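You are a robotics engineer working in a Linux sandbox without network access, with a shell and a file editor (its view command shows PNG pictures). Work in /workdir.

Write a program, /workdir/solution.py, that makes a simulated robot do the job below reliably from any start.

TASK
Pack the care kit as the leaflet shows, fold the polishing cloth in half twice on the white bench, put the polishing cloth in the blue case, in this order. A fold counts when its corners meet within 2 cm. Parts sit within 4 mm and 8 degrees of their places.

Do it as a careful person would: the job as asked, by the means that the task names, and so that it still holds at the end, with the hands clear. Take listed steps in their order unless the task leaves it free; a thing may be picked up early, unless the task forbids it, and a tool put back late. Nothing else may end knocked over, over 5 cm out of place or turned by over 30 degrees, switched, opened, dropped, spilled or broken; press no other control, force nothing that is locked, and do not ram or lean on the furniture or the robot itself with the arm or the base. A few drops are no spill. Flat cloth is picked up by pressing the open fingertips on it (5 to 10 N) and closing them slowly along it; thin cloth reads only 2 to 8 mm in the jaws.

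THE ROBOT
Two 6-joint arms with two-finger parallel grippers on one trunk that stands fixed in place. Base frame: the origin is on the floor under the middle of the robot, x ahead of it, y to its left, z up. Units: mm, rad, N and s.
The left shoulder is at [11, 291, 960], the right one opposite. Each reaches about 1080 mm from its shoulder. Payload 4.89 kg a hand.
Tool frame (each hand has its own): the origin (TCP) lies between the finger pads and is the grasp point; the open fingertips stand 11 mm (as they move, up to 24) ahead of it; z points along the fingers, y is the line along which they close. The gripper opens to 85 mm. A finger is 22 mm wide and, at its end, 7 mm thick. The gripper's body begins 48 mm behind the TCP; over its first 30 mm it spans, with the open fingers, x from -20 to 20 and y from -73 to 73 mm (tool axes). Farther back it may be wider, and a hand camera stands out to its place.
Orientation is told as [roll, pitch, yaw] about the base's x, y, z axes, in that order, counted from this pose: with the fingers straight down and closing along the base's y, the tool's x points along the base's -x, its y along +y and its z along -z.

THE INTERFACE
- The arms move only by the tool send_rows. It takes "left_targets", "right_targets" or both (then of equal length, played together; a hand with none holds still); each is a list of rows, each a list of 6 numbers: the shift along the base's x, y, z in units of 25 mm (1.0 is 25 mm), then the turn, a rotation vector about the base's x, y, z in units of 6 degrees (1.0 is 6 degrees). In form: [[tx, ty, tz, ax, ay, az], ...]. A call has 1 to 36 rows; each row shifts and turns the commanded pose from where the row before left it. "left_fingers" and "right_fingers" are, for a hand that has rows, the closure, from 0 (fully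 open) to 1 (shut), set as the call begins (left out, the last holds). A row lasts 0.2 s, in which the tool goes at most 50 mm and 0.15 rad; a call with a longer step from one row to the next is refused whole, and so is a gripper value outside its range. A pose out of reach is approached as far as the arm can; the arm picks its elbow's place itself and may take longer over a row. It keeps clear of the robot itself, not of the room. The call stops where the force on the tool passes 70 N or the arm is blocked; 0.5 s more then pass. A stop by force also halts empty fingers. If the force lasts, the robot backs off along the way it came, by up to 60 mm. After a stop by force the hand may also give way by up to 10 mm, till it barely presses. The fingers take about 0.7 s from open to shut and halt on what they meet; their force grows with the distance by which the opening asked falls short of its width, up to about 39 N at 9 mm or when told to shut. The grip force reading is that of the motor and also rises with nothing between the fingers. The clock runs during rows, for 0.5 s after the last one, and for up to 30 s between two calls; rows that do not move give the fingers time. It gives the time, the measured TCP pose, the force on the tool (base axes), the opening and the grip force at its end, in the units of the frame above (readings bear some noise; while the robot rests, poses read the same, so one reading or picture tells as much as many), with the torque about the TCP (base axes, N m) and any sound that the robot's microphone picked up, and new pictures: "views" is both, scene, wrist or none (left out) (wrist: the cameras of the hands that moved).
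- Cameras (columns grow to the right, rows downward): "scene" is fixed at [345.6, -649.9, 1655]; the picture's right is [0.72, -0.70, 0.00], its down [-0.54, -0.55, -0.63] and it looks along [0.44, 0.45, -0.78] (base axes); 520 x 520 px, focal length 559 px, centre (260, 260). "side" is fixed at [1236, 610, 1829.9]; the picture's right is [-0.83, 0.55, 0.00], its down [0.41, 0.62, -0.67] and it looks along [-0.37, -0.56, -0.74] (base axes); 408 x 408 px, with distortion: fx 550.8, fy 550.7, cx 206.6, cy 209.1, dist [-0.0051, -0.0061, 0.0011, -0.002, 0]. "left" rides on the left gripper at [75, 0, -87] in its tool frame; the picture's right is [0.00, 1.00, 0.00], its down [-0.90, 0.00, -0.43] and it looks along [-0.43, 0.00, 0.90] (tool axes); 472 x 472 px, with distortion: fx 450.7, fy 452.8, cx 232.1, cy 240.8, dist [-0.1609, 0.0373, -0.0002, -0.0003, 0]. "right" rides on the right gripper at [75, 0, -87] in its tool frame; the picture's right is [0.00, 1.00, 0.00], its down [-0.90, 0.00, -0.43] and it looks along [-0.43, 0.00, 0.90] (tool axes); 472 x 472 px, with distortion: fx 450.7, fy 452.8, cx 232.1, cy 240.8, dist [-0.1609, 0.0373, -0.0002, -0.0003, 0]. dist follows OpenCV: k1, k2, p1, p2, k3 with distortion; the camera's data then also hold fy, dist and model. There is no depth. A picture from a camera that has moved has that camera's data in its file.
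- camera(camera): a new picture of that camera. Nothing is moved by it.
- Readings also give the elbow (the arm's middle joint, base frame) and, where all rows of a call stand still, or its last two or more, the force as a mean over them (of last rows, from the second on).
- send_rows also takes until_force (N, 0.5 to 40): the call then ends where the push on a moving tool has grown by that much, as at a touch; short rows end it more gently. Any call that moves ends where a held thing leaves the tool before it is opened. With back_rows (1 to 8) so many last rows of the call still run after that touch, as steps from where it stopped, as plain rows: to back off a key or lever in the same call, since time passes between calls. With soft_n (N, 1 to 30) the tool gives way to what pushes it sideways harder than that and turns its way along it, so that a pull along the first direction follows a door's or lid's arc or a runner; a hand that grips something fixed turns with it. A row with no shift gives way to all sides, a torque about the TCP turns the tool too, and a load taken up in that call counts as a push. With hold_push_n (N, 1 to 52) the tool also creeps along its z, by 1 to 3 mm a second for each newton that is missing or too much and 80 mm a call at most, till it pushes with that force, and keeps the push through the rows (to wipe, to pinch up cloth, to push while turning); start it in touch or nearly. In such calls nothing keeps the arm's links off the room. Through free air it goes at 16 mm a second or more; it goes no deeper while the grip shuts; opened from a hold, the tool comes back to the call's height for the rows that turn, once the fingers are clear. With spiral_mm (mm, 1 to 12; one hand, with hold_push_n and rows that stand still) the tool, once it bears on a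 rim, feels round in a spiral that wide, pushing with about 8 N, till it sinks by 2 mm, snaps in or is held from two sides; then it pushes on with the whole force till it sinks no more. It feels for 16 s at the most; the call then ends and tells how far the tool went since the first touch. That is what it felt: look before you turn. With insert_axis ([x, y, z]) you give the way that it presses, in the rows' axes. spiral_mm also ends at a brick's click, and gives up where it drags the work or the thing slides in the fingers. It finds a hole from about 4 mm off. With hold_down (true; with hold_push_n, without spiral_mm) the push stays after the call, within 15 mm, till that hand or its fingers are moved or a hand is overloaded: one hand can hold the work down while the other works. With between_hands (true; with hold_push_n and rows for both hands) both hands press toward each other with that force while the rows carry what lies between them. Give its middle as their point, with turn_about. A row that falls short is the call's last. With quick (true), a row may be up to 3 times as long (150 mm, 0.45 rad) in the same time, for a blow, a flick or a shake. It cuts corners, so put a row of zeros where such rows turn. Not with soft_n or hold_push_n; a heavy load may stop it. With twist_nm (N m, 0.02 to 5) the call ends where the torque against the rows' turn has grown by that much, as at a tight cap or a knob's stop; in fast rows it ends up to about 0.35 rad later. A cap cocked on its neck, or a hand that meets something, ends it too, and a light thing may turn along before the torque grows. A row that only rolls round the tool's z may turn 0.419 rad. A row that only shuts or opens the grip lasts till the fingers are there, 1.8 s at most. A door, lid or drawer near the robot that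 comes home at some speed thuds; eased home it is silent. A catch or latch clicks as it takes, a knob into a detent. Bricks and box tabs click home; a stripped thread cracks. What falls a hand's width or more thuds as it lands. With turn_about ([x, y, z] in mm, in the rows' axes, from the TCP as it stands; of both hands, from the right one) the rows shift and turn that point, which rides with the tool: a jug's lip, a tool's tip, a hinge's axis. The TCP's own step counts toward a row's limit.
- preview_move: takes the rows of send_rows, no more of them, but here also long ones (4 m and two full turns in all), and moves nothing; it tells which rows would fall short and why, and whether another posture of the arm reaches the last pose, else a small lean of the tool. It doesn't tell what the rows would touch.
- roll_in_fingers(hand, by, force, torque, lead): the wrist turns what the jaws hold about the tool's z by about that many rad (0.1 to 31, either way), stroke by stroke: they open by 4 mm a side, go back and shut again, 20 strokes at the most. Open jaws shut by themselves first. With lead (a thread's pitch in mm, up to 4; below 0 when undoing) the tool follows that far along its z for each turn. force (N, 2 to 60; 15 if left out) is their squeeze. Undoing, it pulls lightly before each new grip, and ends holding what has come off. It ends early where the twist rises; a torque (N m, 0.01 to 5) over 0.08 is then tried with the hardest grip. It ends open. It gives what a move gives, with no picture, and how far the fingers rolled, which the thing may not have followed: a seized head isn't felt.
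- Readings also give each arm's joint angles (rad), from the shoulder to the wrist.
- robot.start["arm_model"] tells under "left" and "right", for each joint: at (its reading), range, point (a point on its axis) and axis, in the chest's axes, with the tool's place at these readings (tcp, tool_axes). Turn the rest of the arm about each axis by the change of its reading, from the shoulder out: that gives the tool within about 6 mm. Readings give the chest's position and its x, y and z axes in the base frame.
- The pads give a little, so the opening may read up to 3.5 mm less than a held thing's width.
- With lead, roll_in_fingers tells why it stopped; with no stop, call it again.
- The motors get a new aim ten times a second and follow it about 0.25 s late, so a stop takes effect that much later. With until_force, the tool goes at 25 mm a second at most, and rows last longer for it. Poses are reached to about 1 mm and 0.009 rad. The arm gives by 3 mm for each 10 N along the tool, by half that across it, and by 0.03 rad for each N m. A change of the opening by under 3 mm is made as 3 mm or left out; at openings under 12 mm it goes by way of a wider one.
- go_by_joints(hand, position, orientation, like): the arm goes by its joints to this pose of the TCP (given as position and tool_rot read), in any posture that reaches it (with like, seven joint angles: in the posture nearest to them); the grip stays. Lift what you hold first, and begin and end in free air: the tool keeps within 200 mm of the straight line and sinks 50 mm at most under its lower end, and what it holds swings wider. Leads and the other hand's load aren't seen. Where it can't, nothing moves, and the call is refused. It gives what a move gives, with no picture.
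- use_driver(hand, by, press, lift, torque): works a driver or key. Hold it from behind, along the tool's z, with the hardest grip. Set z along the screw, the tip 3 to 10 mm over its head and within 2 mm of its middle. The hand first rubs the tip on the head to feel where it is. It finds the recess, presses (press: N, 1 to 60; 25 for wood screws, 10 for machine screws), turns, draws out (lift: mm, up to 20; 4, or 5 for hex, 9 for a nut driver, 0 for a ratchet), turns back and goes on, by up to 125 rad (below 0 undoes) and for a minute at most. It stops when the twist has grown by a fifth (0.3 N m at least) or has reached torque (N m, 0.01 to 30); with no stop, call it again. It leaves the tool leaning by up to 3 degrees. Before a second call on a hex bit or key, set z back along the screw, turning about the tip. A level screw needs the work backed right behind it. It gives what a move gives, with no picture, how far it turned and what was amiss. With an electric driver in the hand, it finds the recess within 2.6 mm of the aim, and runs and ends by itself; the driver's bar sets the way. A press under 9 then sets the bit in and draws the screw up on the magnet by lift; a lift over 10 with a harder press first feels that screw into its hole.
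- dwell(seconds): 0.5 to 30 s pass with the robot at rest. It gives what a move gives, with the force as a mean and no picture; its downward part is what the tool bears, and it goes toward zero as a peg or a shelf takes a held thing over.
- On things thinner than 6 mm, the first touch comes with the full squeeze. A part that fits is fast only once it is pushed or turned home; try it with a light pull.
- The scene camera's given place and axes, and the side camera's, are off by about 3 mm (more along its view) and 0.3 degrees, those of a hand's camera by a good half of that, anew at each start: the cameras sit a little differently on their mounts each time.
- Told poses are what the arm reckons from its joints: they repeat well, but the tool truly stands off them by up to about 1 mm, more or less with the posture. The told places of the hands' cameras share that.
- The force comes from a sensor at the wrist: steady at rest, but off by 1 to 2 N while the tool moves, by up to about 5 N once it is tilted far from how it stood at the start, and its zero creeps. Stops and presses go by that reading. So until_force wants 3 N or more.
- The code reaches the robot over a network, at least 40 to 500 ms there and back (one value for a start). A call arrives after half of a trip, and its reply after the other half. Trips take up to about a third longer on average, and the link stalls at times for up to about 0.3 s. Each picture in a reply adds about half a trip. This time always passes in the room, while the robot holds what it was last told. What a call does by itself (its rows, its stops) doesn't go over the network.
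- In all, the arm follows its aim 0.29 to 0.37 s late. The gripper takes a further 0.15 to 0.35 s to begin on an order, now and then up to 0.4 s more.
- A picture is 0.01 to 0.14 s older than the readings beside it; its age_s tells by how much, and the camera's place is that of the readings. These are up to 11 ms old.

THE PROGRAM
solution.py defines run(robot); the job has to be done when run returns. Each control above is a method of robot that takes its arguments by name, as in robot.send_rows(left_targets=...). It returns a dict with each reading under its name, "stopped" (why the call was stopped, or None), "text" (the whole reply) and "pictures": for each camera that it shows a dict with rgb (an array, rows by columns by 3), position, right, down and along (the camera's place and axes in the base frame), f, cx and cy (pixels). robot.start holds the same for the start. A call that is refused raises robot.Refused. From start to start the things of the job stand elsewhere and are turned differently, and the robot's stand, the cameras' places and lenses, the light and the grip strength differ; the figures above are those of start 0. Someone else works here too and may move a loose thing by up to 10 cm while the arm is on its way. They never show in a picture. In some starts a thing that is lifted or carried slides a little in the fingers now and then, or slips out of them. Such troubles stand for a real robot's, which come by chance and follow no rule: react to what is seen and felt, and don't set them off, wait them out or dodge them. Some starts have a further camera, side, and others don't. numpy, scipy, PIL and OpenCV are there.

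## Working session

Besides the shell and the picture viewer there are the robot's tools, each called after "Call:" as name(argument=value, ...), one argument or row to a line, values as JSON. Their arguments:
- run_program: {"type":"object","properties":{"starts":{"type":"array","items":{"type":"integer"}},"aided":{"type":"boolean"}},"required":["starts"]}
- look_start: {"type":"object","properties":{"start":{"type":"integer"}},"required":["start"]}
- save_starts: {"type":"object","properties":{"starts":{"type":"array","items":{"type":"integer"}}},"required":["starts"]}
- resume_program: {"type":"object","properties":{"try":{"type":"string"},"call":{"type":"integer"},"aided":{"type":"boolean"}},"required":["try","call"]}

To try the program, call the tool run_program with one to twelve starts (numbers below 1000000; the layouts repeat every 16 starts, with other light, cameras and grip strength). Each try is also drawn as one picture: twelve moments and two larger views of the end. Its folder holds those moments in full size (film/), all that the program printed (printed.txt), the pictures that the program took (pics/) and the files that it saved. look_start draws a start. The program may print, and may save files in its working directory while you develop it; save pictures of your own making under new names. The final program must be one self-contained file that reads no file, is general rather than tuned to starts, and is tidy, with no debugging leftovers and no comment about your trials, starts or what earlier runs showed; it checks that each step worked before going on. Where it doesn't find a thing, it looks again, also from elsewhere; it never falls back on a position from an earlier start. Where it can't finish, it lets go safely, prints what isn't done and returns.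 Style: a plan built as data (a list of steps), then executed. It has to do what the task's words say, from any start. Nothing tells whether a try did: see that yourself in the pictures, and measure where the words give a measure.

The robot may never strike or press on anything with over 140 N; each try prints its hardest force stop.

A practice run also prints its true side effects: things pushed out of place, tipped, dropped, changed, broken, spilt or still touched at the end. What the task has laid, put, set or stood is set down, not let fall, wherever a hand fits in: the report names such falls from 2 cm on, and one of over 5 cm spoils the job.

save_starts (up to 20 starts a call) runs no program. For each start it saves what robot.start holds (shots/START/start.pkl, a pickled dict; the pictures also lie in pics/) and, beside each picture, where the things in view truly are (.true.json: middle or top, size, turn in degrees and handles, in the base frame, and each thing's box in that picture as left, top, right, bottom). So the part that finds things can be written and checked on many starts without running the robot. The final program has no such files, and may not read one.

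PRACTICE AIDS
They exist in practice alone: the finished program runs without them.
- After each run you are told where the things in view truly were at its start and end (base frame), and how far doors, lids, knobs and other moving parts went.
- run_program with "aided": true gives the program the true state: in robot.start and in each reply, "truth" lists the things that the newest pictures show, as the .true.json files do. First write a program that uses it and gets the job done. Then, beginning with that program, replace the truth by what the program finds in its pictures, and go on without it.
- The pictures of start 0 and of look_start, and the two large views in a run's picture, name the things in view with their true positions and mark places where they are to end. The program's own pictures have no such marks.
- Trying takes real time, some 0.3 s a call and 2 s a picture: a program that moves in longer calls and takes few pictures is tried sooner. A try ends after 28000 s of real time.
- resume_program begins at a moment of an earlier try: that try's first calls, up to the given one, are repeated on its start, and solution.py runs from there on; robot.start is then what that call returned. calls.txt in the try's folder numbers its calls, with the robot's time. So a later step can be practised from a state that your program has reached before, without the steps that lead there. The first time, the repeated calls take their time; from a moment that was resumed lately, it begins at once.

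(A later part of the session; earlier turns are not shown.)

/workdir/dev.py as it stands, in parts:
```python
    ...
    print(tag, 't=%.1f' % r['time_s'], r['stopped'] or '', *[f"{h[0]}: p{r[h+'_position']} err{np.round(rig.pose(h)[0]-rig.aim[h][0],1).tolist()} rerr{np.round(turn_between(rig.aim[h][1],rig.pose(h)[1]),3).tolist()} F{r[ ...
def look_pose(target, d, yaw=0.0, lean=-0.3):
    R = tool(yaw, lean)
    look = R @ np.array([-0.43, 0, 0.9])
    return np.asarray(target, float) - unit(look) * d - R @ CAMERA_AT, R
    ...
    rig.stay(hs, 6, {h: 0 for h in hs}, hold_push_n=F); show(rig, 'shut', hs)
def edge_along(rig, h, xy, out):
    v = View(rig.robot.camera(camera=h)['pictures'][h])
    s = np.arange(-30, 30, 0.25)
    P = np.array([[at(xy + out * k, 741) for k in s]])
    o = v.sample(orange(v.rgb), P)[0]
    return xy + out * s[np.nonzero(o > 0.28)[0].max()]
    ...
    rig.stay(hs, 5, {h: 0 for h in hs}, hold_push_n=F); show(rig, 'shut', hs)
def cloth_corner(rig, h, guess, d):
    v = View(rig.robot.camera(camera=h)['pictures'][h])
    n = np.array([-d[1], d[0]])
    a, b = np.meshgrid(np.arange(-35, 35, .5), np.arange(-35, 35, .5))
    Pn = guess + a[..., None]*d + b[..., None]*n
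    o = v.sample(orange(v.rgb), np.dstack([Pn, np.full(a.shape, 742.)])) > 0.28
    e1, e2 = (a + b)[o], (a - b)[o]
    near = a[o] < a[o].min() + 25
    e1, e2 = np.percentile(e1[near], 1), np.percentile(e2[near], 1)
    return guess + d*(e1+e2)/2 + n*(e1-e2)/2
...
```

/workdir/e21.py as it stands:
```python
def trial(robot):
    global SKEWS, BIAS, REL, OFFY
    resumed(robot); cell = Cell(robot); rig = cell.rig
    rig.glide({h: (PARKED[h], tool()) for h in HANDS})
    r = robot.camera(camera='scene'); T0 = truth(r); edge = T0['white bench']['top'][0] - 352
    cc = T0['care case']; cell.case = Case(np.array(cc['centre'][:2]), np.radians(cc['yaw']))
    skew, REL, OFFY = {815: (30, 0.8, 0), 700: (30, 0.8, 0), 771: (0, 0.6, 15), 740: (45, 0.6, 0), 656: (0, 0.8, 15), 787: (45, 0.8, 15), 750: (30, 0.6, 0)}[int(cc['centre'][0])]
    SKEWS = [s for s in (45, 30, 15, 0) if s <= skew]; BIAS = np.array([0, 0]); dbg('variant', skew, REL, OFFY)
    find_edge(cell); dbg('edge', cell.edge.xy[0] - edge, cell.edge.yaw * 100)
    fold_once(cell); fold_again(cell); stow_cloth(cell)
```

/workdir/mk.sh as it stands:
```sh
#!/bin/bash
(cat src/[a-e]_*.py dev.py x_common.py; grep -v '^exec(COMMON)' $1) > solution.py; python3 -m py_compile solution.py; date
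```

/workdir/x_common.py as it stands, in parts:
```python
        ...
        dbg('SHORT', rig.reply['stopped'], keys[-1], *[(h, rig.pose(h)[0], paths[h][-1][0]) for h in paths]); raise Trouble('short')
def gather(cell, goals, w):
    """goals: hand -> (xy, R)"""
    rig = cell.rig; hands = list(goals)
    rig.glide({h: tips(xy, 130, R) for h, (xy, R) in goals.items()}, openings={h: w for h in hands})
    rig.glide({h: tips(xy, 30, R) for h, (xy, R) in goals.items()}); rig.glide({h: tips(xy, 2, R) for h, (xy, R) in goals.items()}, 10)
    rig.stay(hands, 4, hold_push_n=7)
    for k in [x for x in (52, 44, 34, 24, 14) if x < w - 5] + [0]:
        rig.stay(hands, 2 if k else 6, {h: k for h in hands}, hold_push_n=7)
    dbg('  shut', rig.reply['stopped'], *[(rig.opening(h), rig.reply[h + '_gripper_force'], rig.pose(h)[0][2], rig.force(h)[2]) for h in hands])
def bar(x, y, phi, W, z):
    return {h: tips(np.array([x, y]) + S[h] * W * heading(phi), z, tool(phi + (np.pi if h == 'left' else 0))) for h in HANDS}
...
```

Call:
run_program(
  starts=[16,18,20,22,23,26,28],
  aided=true,
)

```text
start 16: the program ran to its end; ended at 40 s after 24 calls; force stops 0; side effects: none; picture: runs/025_start16/film.png
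truly, at the start (base frame, mm): care case middle [815.0, -401.0, 752.0], turned -85.0 degrees; glass cleaner bottle middle [970.0, -164.0, 778.0], turned -120.0 degrees; brass gland middle [699.0, -196.0, 759.0], turned -137.0 degrees; grease tub middle [870.0, -186.0, 758.0], turned 66.0 degrees; stopping plug middle [612.0, -363.0, 754.0], turned 4.0 degrees; drying capsule middle [622.0, -228.0, 761.0], turned 98.0 degrees; touch-up paint pot middle [768.0, -155.0, 758.0], turned 46.0 degrees; polishing cloth middle [798.0, 104.0, 741.0], its own corners [[606.0, 265.0, 741.0], [640.0, -77.0, 741.0], [980.0, -50.0, 741.0], [947.0, 291.0, 741.0]], 100% lying open; white bench top [907.0, -50.0, 740.0], turned -90.0 degrees; blue case top [784.0, -404.0, 744.0], turned -85.0 degrees
truly, at the end (base frame, mm): care case middle [815.0, -401.0, 752.0], turned -85.0 degrees; glass cleaner bottle middle [970.0, -164.0, 778.0], turned -120.0 degrees; brass gland middle [699.0, -196.0, 759.0], turned -137.0 degrees; grease tub middle [870.0, -186.0, 758.0], turned 66.0 degrees; stopping plug middle [612.0, -363.0, 754.0], turned 4.0 degrees; drying capsule middle [622.0, -228.0, 761.0], turned 98.0 degrees; touch-up paint pot middle [768.0, -155.0, 758.0], turned 46.0 degrees; polishing cloth middle [798.0, 104.0, 741.0], its own corners [[606.0, 265.0, 741.0], [640.0, -77.0, 741.0], [980.0, -50.0, 741.0], [947.0, 291.0, 741.0]], 100% lying open; white bench top [907.0, -50.0, 740.0], turned -90.0 degrees; blue case top [784.0, -404.0, 744.0], turned -85.0 degrees; leaflet middle [1125.0, -67.0, 873.0], turned -93.0 degrees

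start 18: the program ran to its end; ended at 49 s after 24 calls; force stops 0; side effects: none; picture: runs/025_start18/film.png
truly, at the start (base frame, mm): care case middle [700.0, -385.0, 752.0], turned 85.0 degrees; glass cleaner bottle middle [508.0, -124.0, 778.0], turned -10.0 degrees; brass gland middle [578.0, -185.0, 759.0], turned -127.0 degrees; grease tub middle [732.0, -196.0, 758.0], turned 38.0 degrees; stopping plug middle [501.0, -244.0, 754.0], turned 58.0 degrees; drying capsule middle [671.0, -187.0, 761.0], turned 70.0 degrees; touch-up paint pot middle [767.0, -131.0, 758.0], turned -59.0 degrees; polishing cloth middle [673.0, 155.0, 741.0], its own corners [[532.0, 362.0, 741.0], [471.0, 24.0, 741.0], [806.0, -43.0, 741.0], [867.0, 295.0, 741.0]], 100% lying open; white bench top [807.0, 0.0, 740.0], turned -90.0 degrees; blue case top [731.0, -387.0, 744.0], turned 85.0 degrees
truly, at the end (base frame, mm): care case middle [700.0, -385.0, 752.0], turned 85.0 degrees; glass cleaner bottle middle [508.0, -124.0, 778.0], turned -10.0 degrees; brass gland middle [578.0, -185.0, 759.0], turned -127.0 degrees; grease tub middle [732.0, -196.0, 758.0], turned 38.0 degrees; stopping plug middle [501.0, -244.0, 754.0], turned 58.0 degrees; drying capsule middle [671.0, -187.0, 761.0], turned 70.0 degrees; touch-up paint pot middle [767.0, -131.0, 758.0], turned -59.0 degrees; polishing cloth middle [673.0, 155.0, 741.0], its own corners [[532.0, 362.0, 741.0], [471.0, 24.0, 741.0], [806.0, -43.0, 741.0], [867.0, 295.0, 741.0]], 100% lying open; white bench top [807.0, 0.0, 740.0], turned -90.0 degrees; blue case top [731.0, -387.0, 744.0], turned 85.0 degrees; leaflet middle [1029.0, -158.0, 873.0], turned -100.0 degrees

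start 20: the program ran to its end; ended at 47 s after 24 calls; force stops 0; side effects: none; picture: runs/025_start20/film.png
truly, at the start (base frame, mm): care case middle [771.0, -457.0, 752.0], turned -157.0 degrees; glass cleaner bottle middle [796.0, -159.0, 778.0], turned 46.0 degrees; brass gland middle [953.0, -210.0, 759.0], turned -60.0 degrees; grease tub middle [892.0, -194.0, 758.0], turned -55.0 degrees; stopping plug middle [663.0, -172.0, 754.0], turned -176.0 degrees; drying capsule middle [667.0, -226.0, 761.0], turned 141.0 degrees; touch-up paint pot middle [809.0, -236.0, 758.0], turned 78.0 degrees; polishing cloth middle [768.0, 102.0, 741.0], its own corners [[569.0, 254.0, 741.0], [618.0, -86.0, 741.0], [957.0, -44.0, 741.0], [908.0, 296.0, 741.0]], 100% lying open; white bench top [907.0, -50.0, 740.0], turned -90.0 degrees; blue case top [759.0, -429.0, 744.0], turned -157.0 degrees
truly, at the end (base frame, mm): care case middle [771.0, -457.0, 752.0], turned -157.0 degrees; glass cleaner bottle middle [796.0, -159.0, 778.0], turned 46.0 degrees; brass gland middle [953.0, -210.0, 759.0], turned -60.0 degrees; grease tub middle [892.0, -194.0, 758.0], turned -55.0 degrees; stopping plug middle [663.0, -172.0, 754.0], turned -176.0 degrees; drying capsule middle [667.0, -226.0, 761.0], turned 141.0 degrees; touch-up paint pot middle [809.0, -236.0, 758.0], turned 78.0 degrees; polishing cloth middle [768.0, 102.0, 741.0], its own corners [[569.0, 254.0, 741.0], [618.0, -86.0, 741.0], [957.0, -44.0, 741.0], [908.0, 296.0, 741.0]], 100% lying open; white bench top [907.0, -50.0, 740.0], turned -90.0 degrees; blue case top [759.0, -429.0, 744.0], turned -157.0 degrees; leaflet middle [1119.0, -175.0, 873.0], turned -92.0 degrees

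start 22: the program ran to its end; ended at 38 s after 24 calls; force stops 0; side effects: none; picture: runs/025_start22/film.png
truly, at the start (base frame, mm): care case middle [740.0, -456.0, 752.0], turned -23.0 degrees; glass cleaner bottle middle [768.0, -183.0, 778.0], turned 35.0 degrees; brass gland middle [574.0, -163.0, 759.0], turned -7.0 degrees; grease tub middle [964.0, -234.0, 758.0], turned 131.0 degrees; stopping plug middle [858.0, -147.0, 754.0], turned -122.0 degrees; drying capsule middle [864.0, -227.0, 761.0], turned -180.0 degrees; touch-up paint pot middle [685.0, -150.0, 758.0], turned -164.0 degrees; polishing cloth middle [777.0, 79.0, 741.0], its own corners [[591.0, 247.0, 741.0], [612.0, -96.0, 741.0], [953.0, -82.0, 741.0], [933.0, 261.0, 741.0]], 100% lying open; white bench top [907.0, -50.0, 740.0], turned -90.0 degrees; blue case top [728.0, -485.0, 744.0], turned -23.0 degrees
truly, at the end (base frame, mm): care case middle [740.0, -456.0, 752.0], turned -23.0 degrees; glass cleaner bottle middle [768.0, -183.0, 778.0], turned 35.0 degrees; brass gland middle [574.0, -163.0, 759.0], turned -7.0 degrees; grease tub middle [964.0, -234.0, 758.0], turned 131.0 degrees; stopping plug middle [858.0, -147.0, 754.0], turned -122.0 degrees; drying capsule middle [864.0, -227.0, 761.0], turned -180.0 degrees; touch-up paint pot middle [685.0, -150.0, 758.0], turned -164.0 degrees; polishing cloth middle [777.0, 79.0, 741.0], its own corners [[591.0, 247.0, 741.0], [612.0, -96.0, 741.0], [953.0, -82.0, 741.0], [933.0, 261.0, 741.0]], 100% lying open; white bench top [907.0, -50.0, 740.0], turned -90.0 degrees; blue case top [728.0, -485.0, 744.0], turned -23.0 degrees; leaflet middle [1135.0, -190.0, 873.0], turned -95.0 degrees

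start 23: the program ran to its end; ended at 38 s after 24 calls; force stops 0; side effects: none; picture: runs/025_start23/film.png
truly, at the start (base frame, mm): care case middle [656.0, -445.0, 752.0], turned 1.0 degrees; glass cleaner bottle middle [845.0, -246.0, 778.0], turned -112.0 degrees; brass gland middle [688.0, -246.0, 759.0], turned 56.0 degrees; grease tub middle [819.0, -182.0, 758.0], turned -77.0 degrees; stopping plug middle [733.0, -193.0, 754.0], turned 159.0 degrees; drying capsule middle [868.0, -390.0, 761.0], turned 100.0 degrees; touch-up paint pot middle [559.0, -234.0, 758.0], turned 43.0 degrees; polishing cloth middle [650.0, 48.0, 741.0], its own corners [[459.0, 209.0, 741.0], [491.0, -132.0, 741.0], [832.0, -107.0, 741.0], [800.0, 235.0, 741.0]], 100% lying open; white bench top [807.0, -100.0, 740.0], turned -90.0 degrees; blue case top [656.0, -476.0, 744.0], turned 1.0 degrees; leaflet middle [996.0, -98.0, 873.0], turned -93.0 degrees
truly, at the end (base frame, mm): care case middle [656.0, -445.0, 752.0], turned 1.0 degrees; glass cleaner bottle middle [845.0, -246.0, 778.0], turned -112.0 degrees; brass gland middle [688.0, -246.0, 759.0], turned 56.0 degrees; grease tub middle [819.0, -182.0, 758.0], turned -77.0 degrees; stopping plug middle [733.0, -193.0, 754.0], turned 159.0 degrees; drying capsule middle [868.0, -390.0, 761.0], turned 100.0 degrees; touch-up paint pot middle [559.0, -234.0, 758.0], turned 43.0 degrees; polishing cloth middle [650.0, 48.0, 741.0], its own corners [[459.0, 209.0, 741.0], [491.0, -132.0, 741.0], [832.0, -107.0, 741.0], [800.0, 235.0, 741.0]], 100% lying open; white bench top [807.0, -100.0, 740.0], turned -90.0 degrees; blue case top [656.0, -476.0, 744.0], turned 1.0 degrees; leaflet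 middle [996.0, -98.0, 873.0], turned -93.0 degrees

start 26: the program ran to its end; ended at 45 s after 24 calls; force stops 0; side effects: ck cloth is still touched; picture: runs/025_start26/film.png
truly, at the start (base frame, mm): care case middle [787.0, -443.0, 752.0], turned -58.0 degrees; glass cleaner bottle middle [735.0, -148.0, 778.0], turned 52.0 degrees; brass gland middle [733.0, -204.0, 759.0], turned 12.0 degrees; grease tub middle [856.0, -201.0, 758.0], turned 126.0 degrees; stopping plug middle [604.0, -200.0, 754.0], turned -104.0 degrees; drying capsule middle [579.0, -109.0, 761.0], turned 105.0 degrees; touch-up paint pot middle [790.0, -187.0, 758.0], turned 89.0 degrees; polishing cloth middle [790.0, 59.0, 741.0], its own corners [[604.0, 226.0, 741.0], [626.0, -117.0, 741.0], [967.0, -101.0, 741.0], [945.0, 242.0, 741.0]], 100% lying open; white bench top [907.0, -50.0, 740.0], turned -90.0 degrees; blue case top [760.0, -460.0, 744.0], turned -58.0 degrees
truly, at the end (base frame, mm): care case middle [787.0, -443.0, 752.0], turned -58.0 degrees; glass cleaner bottle middle [735.0, -148.0, 778.0], turned 52.0 degrees; brass gland middle [733.0, -204.0, 759.0], turned 12.0 degrees; grease tub middle [856.0, -201.0, 758.0], turned 126.0 degrees; stopping plug middle [604.0, -200.0, 754.0], turned -104.0 degrees; drying capsule middle [579.0, -109.0, 761.0], turned 105.0 degrees; touch-up paint pot middle [790.0, -187.0, 758.0], turned 89.0 degrees; polishing cloth middle [790.0, 59.0, 741.0], its own corners [[604.0, 226.0, 741.0], [626.0, -117.0, 741.0], [967.0, -101.0, 741.0], [945.0, 242.0, 741.0]], 100% lying open; white bench top [907.0, -50.0, 740.0], turned -90.0 degrees; blue case top [760.0, -460.0, 744.0], turned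 -58.0 degrees; leaflet middle [1114.0, -174.0, 873.0], turned -84.0 degrees

start 28: the program ran to its end; ended at 48 s after 24 calls; force stops 0; side effects: none; picture: runs/025_start28/film.png
truly, at the start (base frame, mm): care case middle [750.0, -397.0, 752.0], turned -104.0 degrees; glass cleaner bottle middle [923.0, -197.0, 778.0], turned 86.0 degrees; brass gland middle [664.0, -152.0, 759.0], turned 32.0 degrees; grease tub middle [937.0, -133.0, 758.0], turned 6.0 degrees; stopping plug middle [603.0, -107.0, 754.0], turned -21.0 degrees; drying capsule middle [743.0, -158.0, 761.0], turned -113.0 degrees; touch-up paint pot middle [818.0, -176.0, 758.0], turned 179.0 degrees; polishing cloth middle [759.0, 114.0, 741.0], its own corners [[571.0, 279.0, 741.0], [597.0, -63.0, 741.0], [938.0, -44.0, 741.0], [912.0, 298.0, 741.0]], 100% lying open; white bench top [907.0, -50.0, 740.0], turned -90.0 degrees; blue case top [720.0, -390.0, 744.0], turned -104.0 degrees
truly, at the end (base frame, mm): care case middle [750.0, -397.0, 752.0], turned -104.0 degrees; glass cleaner bottle middle [923.0, -197.0, 778.0], turned 86.0 degrees; brass gland middle [664.0, -152.0, 759.0], turned 32.0 degrees; grease tub middle [937.0, -133.0, 758.0], turned 6.0 degrees; stopping plug middle [603.0, -107.0, 754.0], turned -21.0 degrees; drying capsule middle [743.0, -158.0, 761.0], turned -113.0 degrees; touch-up paint pot middle [818.0, -176.0, 758.0], turned 179.0 degrees; polishing cloth middle [759.0, 114.0, 741.0], its own corners [[571.0, 279.0, 741.0], [597.0, -63.0, 741.0], [938.0, -44.0, 741.0], [912.0, 298.0, 741.0]], 100% lying open; white bench top [907.0, -50.0, 740.0], turned -90.0 degrees; blue case top [720.0, -390.0, 744.0], turned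 -104.0 degrees; leaflet middle [1105.0, -70.0, 873.0], turned -85.0 degrees
```

```bash
cd /workdir && for s in 16 18 20 22 23 26 28; do echo == $s; head -4 runs/025_start$s/log.txt; tail -1 runs/025_start$s/log.txt;  done; tail -12 runs/025_start26/log.txt; ls runs/025_start26/pics; cat runs/025_start26/calls.txt | cut -c1-150 | tail -12
```

```text
== 16
variant 30 0.80 0
edge -5.19 -0.23
sheet [11.3 11.6] 1.00
mid err [2.53 1.39] [1.68 -2.84]

== 18
variant 30 0.80 0
edge -4.44 -0.02
sheet [10.3 13.8] 0.99
mid err [0.71 0.33] [1.18 -2.67]

== 20
variant 0 0.60 15
edge -4.28 0.14
sheet [2.63 14.8] 0.98
mid err [0.70 -2.18] [1.93 2.77]

== 22
variant 45 0.60 0
edge -5.19 -0.01
sheet [8.53 15.8] 0.99
mid err [-2.22 -1.37] [1.83 -2.18]

== 23
variant 0 0.80 15
edge -5.69 0.12
sheet [6.57 15.8] 0.99
mid err [0.09 0.56] [-0.04 0.89]

== 26
variant 45 0.80 15
edge -5.26 0.04
sheet [10.6 12.9] 1.00
mid err [1.37 1.13] [0.80 -1.75]

== 28
variant 30 0.60 0
edge -3.35 -0.08
sheet [8.68 15.2] 0.99
mid err [0.15 -0.05] [2.59 -1.47]

TROUBLE Traceback (most recent call last):
  File "solution.py", line 1524, in run
    try: trial(robot)
         ~~~~~^^^^^^^
  File "solution.py", line 1552, in trial
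    fold_once(cell); fold_again(cell); stow_cloth(cell)
    ~~~~~~~~~^^^^^^
  File "solution.py", line 1265, in fold_once
    gather(cell, HANDS)
    ~~~~~~^^^^^^^^^^^^^
TypeError: gather() missing 1 required positional argument: 'w'

000_left.json
000_left.png
000_right.json
000_right.png
000_scene.json
000_scene.png
000_side.json
000_side.png
002_scene.json
002_scene.png
004_right.json
004_right.png
007_right.json
007_right.png
009_right.json
009_right.png
013_left.json
013_left.png
016_left.json
016_left.png
018_left.json
018_left.png
021_right.json
021_right.png
022_scene.json
022_scene.png
023_scene.json
023_scene.png
025_left.json
025_left.png
027_right.json
027_right.png
13 25.5 s send_rows
14 27.7 s send_rows
15 28.9 s send_rows
16 32.4 s send_rows
17 33.6 s send_rows
18 34.3 s camera
19 34.8 s camera
20 38.9 s send_rows
21 40.1 s send_rows
22 41.4 s send_rows
23 43.2 s send_rows
24 44.8 s send_rows
```

```bash
cd /workdir && python3 - <<'E'
import re
x=open('x_common.py').read()
i=x.index('def gather(cell, goals, w)'); j=x.index('def bar(x, y')
x=x[:i]+x[j:]
open('x_common.py','w').write(x)
d=open('dev.py').read()
for name in ['look_pose','snap','both','pinch2','edge_along','crop','trial','P','gather','cloth_corner']:
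    d=re.sub(r'^def %s\(.*?(?=^\S)'%name,'',d,flags=re.S|re.M,count=1)
open('dev.py','w').write(d)
E
grep -n "^def " dev.py x_common.py | cut -c1-80; ./mk.sh e21.py; grep -o "^def [a-zA-Z_0-9]*" solution.py | sort | uniq -d; python3 -m pyflakes solution.py 2>/dev/null | head
```

```text
dev.py:2:def truth(reply):
dev.py:4:def show(rig, tag='', hands=HANDS):
dev.py:8:def dump(cols=4, name='sheet.png'):
dev.py:11:def corners(r):
dev.py:16:def resumed(robot):
dev.py:23:def fmt(x):
dev.py:28:def dbg(*a):
dev.py:31:def dev_truth(cell, part):
dev.py:34:def dev_held(cell, part, grip, view):
x_common.py:1:def C3(rig, tag, fresh=True):
x_common.py:6:def keep(im, tag):
x_common.py:8:def look(cell, h, tag=''):
x_common.py:10:def zoom(cell, p, tag, cam='scene', half=260):
x_common.py:15:def top(cell, h, xy, tag, d=400):
x_common.py:18:def tips(xy, z, R, ahead=24): return at(xy, BENCH + z) - ahead * 
x_common.py:19:def play(rig, poses, keys, step=15):
x_common.py:29:def bar(x, y, phi, W, z):
x_common.py:31:def flat(p, s, d):
x_common.py:35:def run(robot):
x_common.py:39:def preview(rig, paths):
x_common.py:47:def bar1(x, y, phi, W, z):
x_common.py:49:def side_tool(h, lean, splay=0.12, cam=1):
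x_common.py:52:def OFF(rig, tag):
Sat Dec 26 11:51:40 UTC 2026
```

Call:
run_program(
  starts=[16,18,20],
  aided=true,
)

```text
start 16: the program ran to its end; ended at 199 s after 104 calls; force stops 0; side effects: none; picture: runs/026_start16/film.png
truly, at the start (base frame, mm): care case middle [815.0, -401.0, 752.0], turned -85.0 degrees; glass cleaner bottle middle [970.0, -164.0, 778.0], turned -120.0 degrees; brass gland middle [699.0, -196.0, 759.0], turned -137.0 degrees; grease tub middle [870.0, -186.0, 758.0], turned 66.0 degrees; stopping plug middle [612.0, -363.0, 754.0], turned 4.0 degrees; drying capsule middle [622.0, -228.0, 761.0], turned 98.0 degrees; touch-up paint pot middle [768.0, -155.0, 758.0], turned 46.0 degrees; polishing cloth middle [798.0, 104.0, 741.0], its own corners [[606.0, 265.0, 741.0], [640.0, -77.0, 741.0], [980.0, -50.0, 741.0], [947.0, 291.0, 741.0]], 100% lying open; white bench top [907.0, -50.0, 740.0], turned -90.0 degrees; blue case top [784.0, -404.0, 744.0], turned -85.0 degrees
truly, at the end (base frame, mm): care case middle [815.0, -401.0, 752.0], turned -85.0 degrees; glass cleaner bottle middle [970.0, -164.0, 778.0], turned -120.0 degrees; brass gland middle [699.0, -196.0, 759.0], turned -137.0 degrees; grease tub middle [870.0, -186.0, 758.0], turned 66.0 degrees; stopping plug middle [612.0, -363.0, 754.0], turned 4.0 degrees; drying capsule middle [622.0, -228.0, 761.0], turned 98.0 degrees; touch-up paint pot middle [768.0, -155.0, 758.0], turned 46.0 degrees; polishing cloth middle [637.0, 85.0, 749.0], its own corners [[565.0, 169.0, 741.0], [571.0, 171.0, 747.0], [558.0, 165.0, 745.0], [557.0, 158.0, 742.0]], 22% lying open; white bench top [907.0, -50.0, 740.0], turned -90.0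 degrees; blue case top [784.0, -404.0, 744.0], turned -85.0 degrees

start 18: the program ran to its end; ended at 142 s after 60 calls; force stops 0; side effects: ck cloth is still touched; picture: runs/026_start18/film.png
truly, at the start (base frame, mm): care case middle [700.0, -385.0, 752.0], turned 85.0 degrees; glass cleaner bottle middle [508.0, -124.0, 778.0], turned -10.0 degrees; brass gland middle [578.0, -185.0, 759.0], turned -127.0 degrees; grease tub middle [732.0, -196.0, 758.0], turned 38.0 degrees; stopping plug middle [501.0, -244.0, 754.0], turned 58.0 degrees; drying capsule middle [671.0, -187.0, 761.0], turned 70.0 degrees; touch-up paint pot middle [767.0, -131.0, 758.0], turned -59.0 degrees; polishing cloth middle [673.0, 155.0, 741.0], its own corners [[532.0, 362.0, 741.0], [471.0, 24.0, 741.0], [806.0, -43.0, 741.0], [867.0, 295.0, 741.0]], 100% lying open; white bench top [807.0, 0.0, 740.0], turned -90.0 degrees; blue case top [731.0, -387.0, 744.0], turned 85.0 degrees
truly, at the end (base frame, mm): care case middle [700.0, -385.0, 752.0], turned 85.0 degrees; glass cleaner bottle middle [508.0, -124.0, 778.0], turned -10.0 degrees; brass gland middle [578.0, -185.0, 759.0], turned -127.0 degrees; grease tub middle [732.0, -196.0, 758.0], turned 38.0 degrees; stopping plug middle [501.0, -244.0, 754.0], turned 58.0 degrees; drying capsule middle [671.0, -187.0, 761.0], turned 70.0 degrees; touch-up paint pot middle [767.0, -131.0, 758.0], turned -59.0 degrees; polishing cloth middle [568.0, 84.0, 758.0], its own corners [[480.0, 168.0, 741.0], [530.0, 166.0, 827.0], [529.0, 159.0, 834.0], [481.0, 157.0, 744.0]], 25% lying open; white bench top [807.0, 0.0, 740.0], turned -90.0 degrees; blue case top [731.0, -387.0, 744.0],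 turned 85.0 degrees

start 20: the program ran to its end; ended at 138 s after 58 calls; force stops 0; side effects: ck cloth is still touched; picture: runs/026_start20/film.png
truly, at the start (base frame, mm): care case middle [771.0, -457.0, 752.0], turned -157.0 degrees; glass cleaner bottle middle [796.0, -159.0, 778.0], turned 46.0 degrees; brass gland middle [953.0, -210.0, 759.0], turned -60.0 degrees; grease tub middle [892.0, -194.0, 758.0], turned -55.0 degrees; stopping plug middle [663.0, -172.0, 754.0], turned -176.0 degrees; drying capsule middle [667.0, -226.0, 761.0], turned 141.0 degrees; touch-up paint pot middle [809.0, -236.0, 758.0], turned 78.0 degrees; polishing cloth middle [768.0, 102.0, 741.0], its own corners [[569.0, 254.0, 741.0], [618.0, -86.0, 741.0], [957.0, -44.0, 741.0], [908.0, 296.0, 741.0]], 100% lying open; white bench top [907.0, -50.0, 740.0], turned -90.0 degrees; blue case top [759.0, -429.0, 744.0], turned -157.0 degrees
truly, at the end (base frame, mm): care case middle [771.0, -457.0, 752.0], turned -157.0 degrees; glass cleaner bottle middle [796.0, -159.0, 778.0], turned 46.0 degrees; brass gland middle [953.0, -210.0, 759.0], turned -60.0 degrees; grease tub middle [892.0, -194.0, 758.0], turned -55.0 degrees; stopping plug middle [663.0, -172.0, 754.0], turned -176.0 degrees; drying capsule middle [667.0, -226.0, 761.0], turned 141.0 degrees; touch-up paint pot middle [809.0, -236.0, 758.0], turned 78.0 degrees; polishing cloth middle [672.0, 83.0, 760.0], its own corners [[595.0, 170.0, 741.0], [630.0, 163.0, 837.0], [625.0, 151.0, 800.0], [600.0, 156.0, 743.0]], 23% lying open; white bench top [907.0, -50.0, 740.0], turned -90.0 degrees; blue case top [759.0, -429.0, 744.0], turned -157.0 degrees
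```

```bash
cd /workdir && for s in 16 18 20; do echo == $s; grep -v "^  \|^$" runs/026_start$s/log.txt;  done
```

```text
== 16
variant 30 0.80 0
edge -4.99 -0.02
sheet [11.5 11.7] 1.00
mid err [2.42 1.42] [1.29 -2.89]
gather 4.50 5.20
lay [175.7 225 0 155.7 184] 14.1
fold1 [[879, 166, 742], [535, 169, 741], [530, 164, 726], [868, 163, 741]] d01 344 d23 338 d03 11 d12 17 all 349 open 0.52 top 752 t82
sheet [7.94 16.5] 1.01
ends {left:[-20.0 169.5] right:[-28.0 -4.51]}
lean 0.80
raised [-0.50 1.00 -0.20] [-0.10 -0.80 -0.80]
faces [2.50 [-0.40 0.60 0.70]] [3.20 [1.00 -0.90 0.80]]
hang [[546, 168, 752], [560, 168, 1096], [559, 161, 1104], [536, 165, 761]] d01 344 d23 344 d03 14 d12 11 all 352 open 0.06 top 1108 t117
free {left:[561.0 168.5] right:[576.0 0.50]}
laid [[566, 169, 741], [629, 168, 824], [628, 161, 832], [559, 157, 743]] d01 104 d23 113 d03 14 d12 11 all 113 open 0.27 top 837 t126
goal [36.3 83.9] 0.12
placed [[566, 169, 741], [566, 168, 761], [561, 160, 765], [559, 157, 743]] d01 20 d23 22 d03 14 d12 10 all 26 open 0.26 top 777 t129
FOLD2 [[565, 169, 741], [571, 171, 747], [558, 166, 745], [557, 158, 742]] d01 9 d23 9 d03 14 d12 14 all 20 open 0.27 top 763 t146
sheet [11.6 14.1] 1.07
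slide 32.3
slid [[565, 169, 741], [571, 171, 747], [558, 166, 745], [557, 158, 742]] d01 9 d23 9 d03 14 d12 14 all 20 open 0.26 top 766 t159
slide 34.0
slid [[565, 169, 741], [571, 171, 747], [558, 166, 745], [557, 158, 742]] d01 9 d23 9 d03 14 d12 14 all 20 open 0.23 top 773 t172
slide 33.0
slid [[565, 169, 741], [571, 171, 747], [558, 166, 745], [557, 158, 742]] d01 9 d23 9 d03 14 d12 14 all 20 open 0.22 top 777 t186
slide 33.0
slid [[565, 169, 741], [571, 171, 747], [558, 165, 745], [557, 158, 742]] d01 9 d23 8 d03 14 d12 14 all 20 open 0.22 top 777 t199
TROUBLE , in run
<run_path>.Trouble: the cloth could not be slid to the edge
== 18
variant 30 0.80 0
edge -4.46 -0.02
sheet [10.3 13.6] 0.99
mid err [0.68 0.29] [1.07 -2.68]
gather 2.70 2.10
lay [175.2 225 0 155.2 184] 104.1
fold1 [[777, 166, 742], [433, 168, 740], [429, 162, 723], [766, 162, 741]] d01 344 d23 337 d03 12 d12 18 all 349 open 0.51 top 753 t93
sheet [3.59 11.3] 0.98
ends {left:[-20.0 168.5] right:[-29.0 -1.51]}
lean 0.72
raised [-0.30 0.20 -0.90] [-0.60 0.20 -0.40]
faces [2.70 [1.40 0.30 1.90]] [2.30 [0.10 0.20 0.90]]
hang [[480, 168, 755], [461, 166, 1097], [460, 158, 1105], [475, 160, 762]] d01 343 d23 343 d03 12 d12 11 all 351 open 0.06 top 1106 t131
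TROUBLE Traceback (most recent call last):
<run_path>.Trouble: the free end of the cloth is not where it was laid
== 20
variant 0 0.60 15
edge -4.28 0.15
sheet [2.63 14.5] 0.98
mid err [0.24 -2.06] [1.88 2.86]
gather 3.00 4.90
lay [141.4 225 0 151.4 184] 35.3
fold1 [[871, 168, 741], [528, 164, 735], [531, 155, 706], [852, 168, 741]] d01 343 d23 323 d03 19 d12 31 all 343 open 0.50 top 758 t90
sheet [6.23 8.17] 0.96
ends {left:[-21.9 170.5] right:[-27.1 1.51]}
lean 0.80
raised [-1.10 1.30 2.20] [-2.30 -1.90 -0.50]
faces [3.00 [-0.90 0.90 2.70]] [8.00 [-1.90 -2.00 0.30]]
hang [[575, 170, 764], [559, 162, 1108], [555, 151, 1070], [570, 160, 777]] d01 344 d23 294 d03 17 d12 40 all 344 open 0.05 top 1111 t129
TROUBLE Traceback (most recent call last):
<run_path>.Trouble: the free end of the cloth is not where it was laid
```

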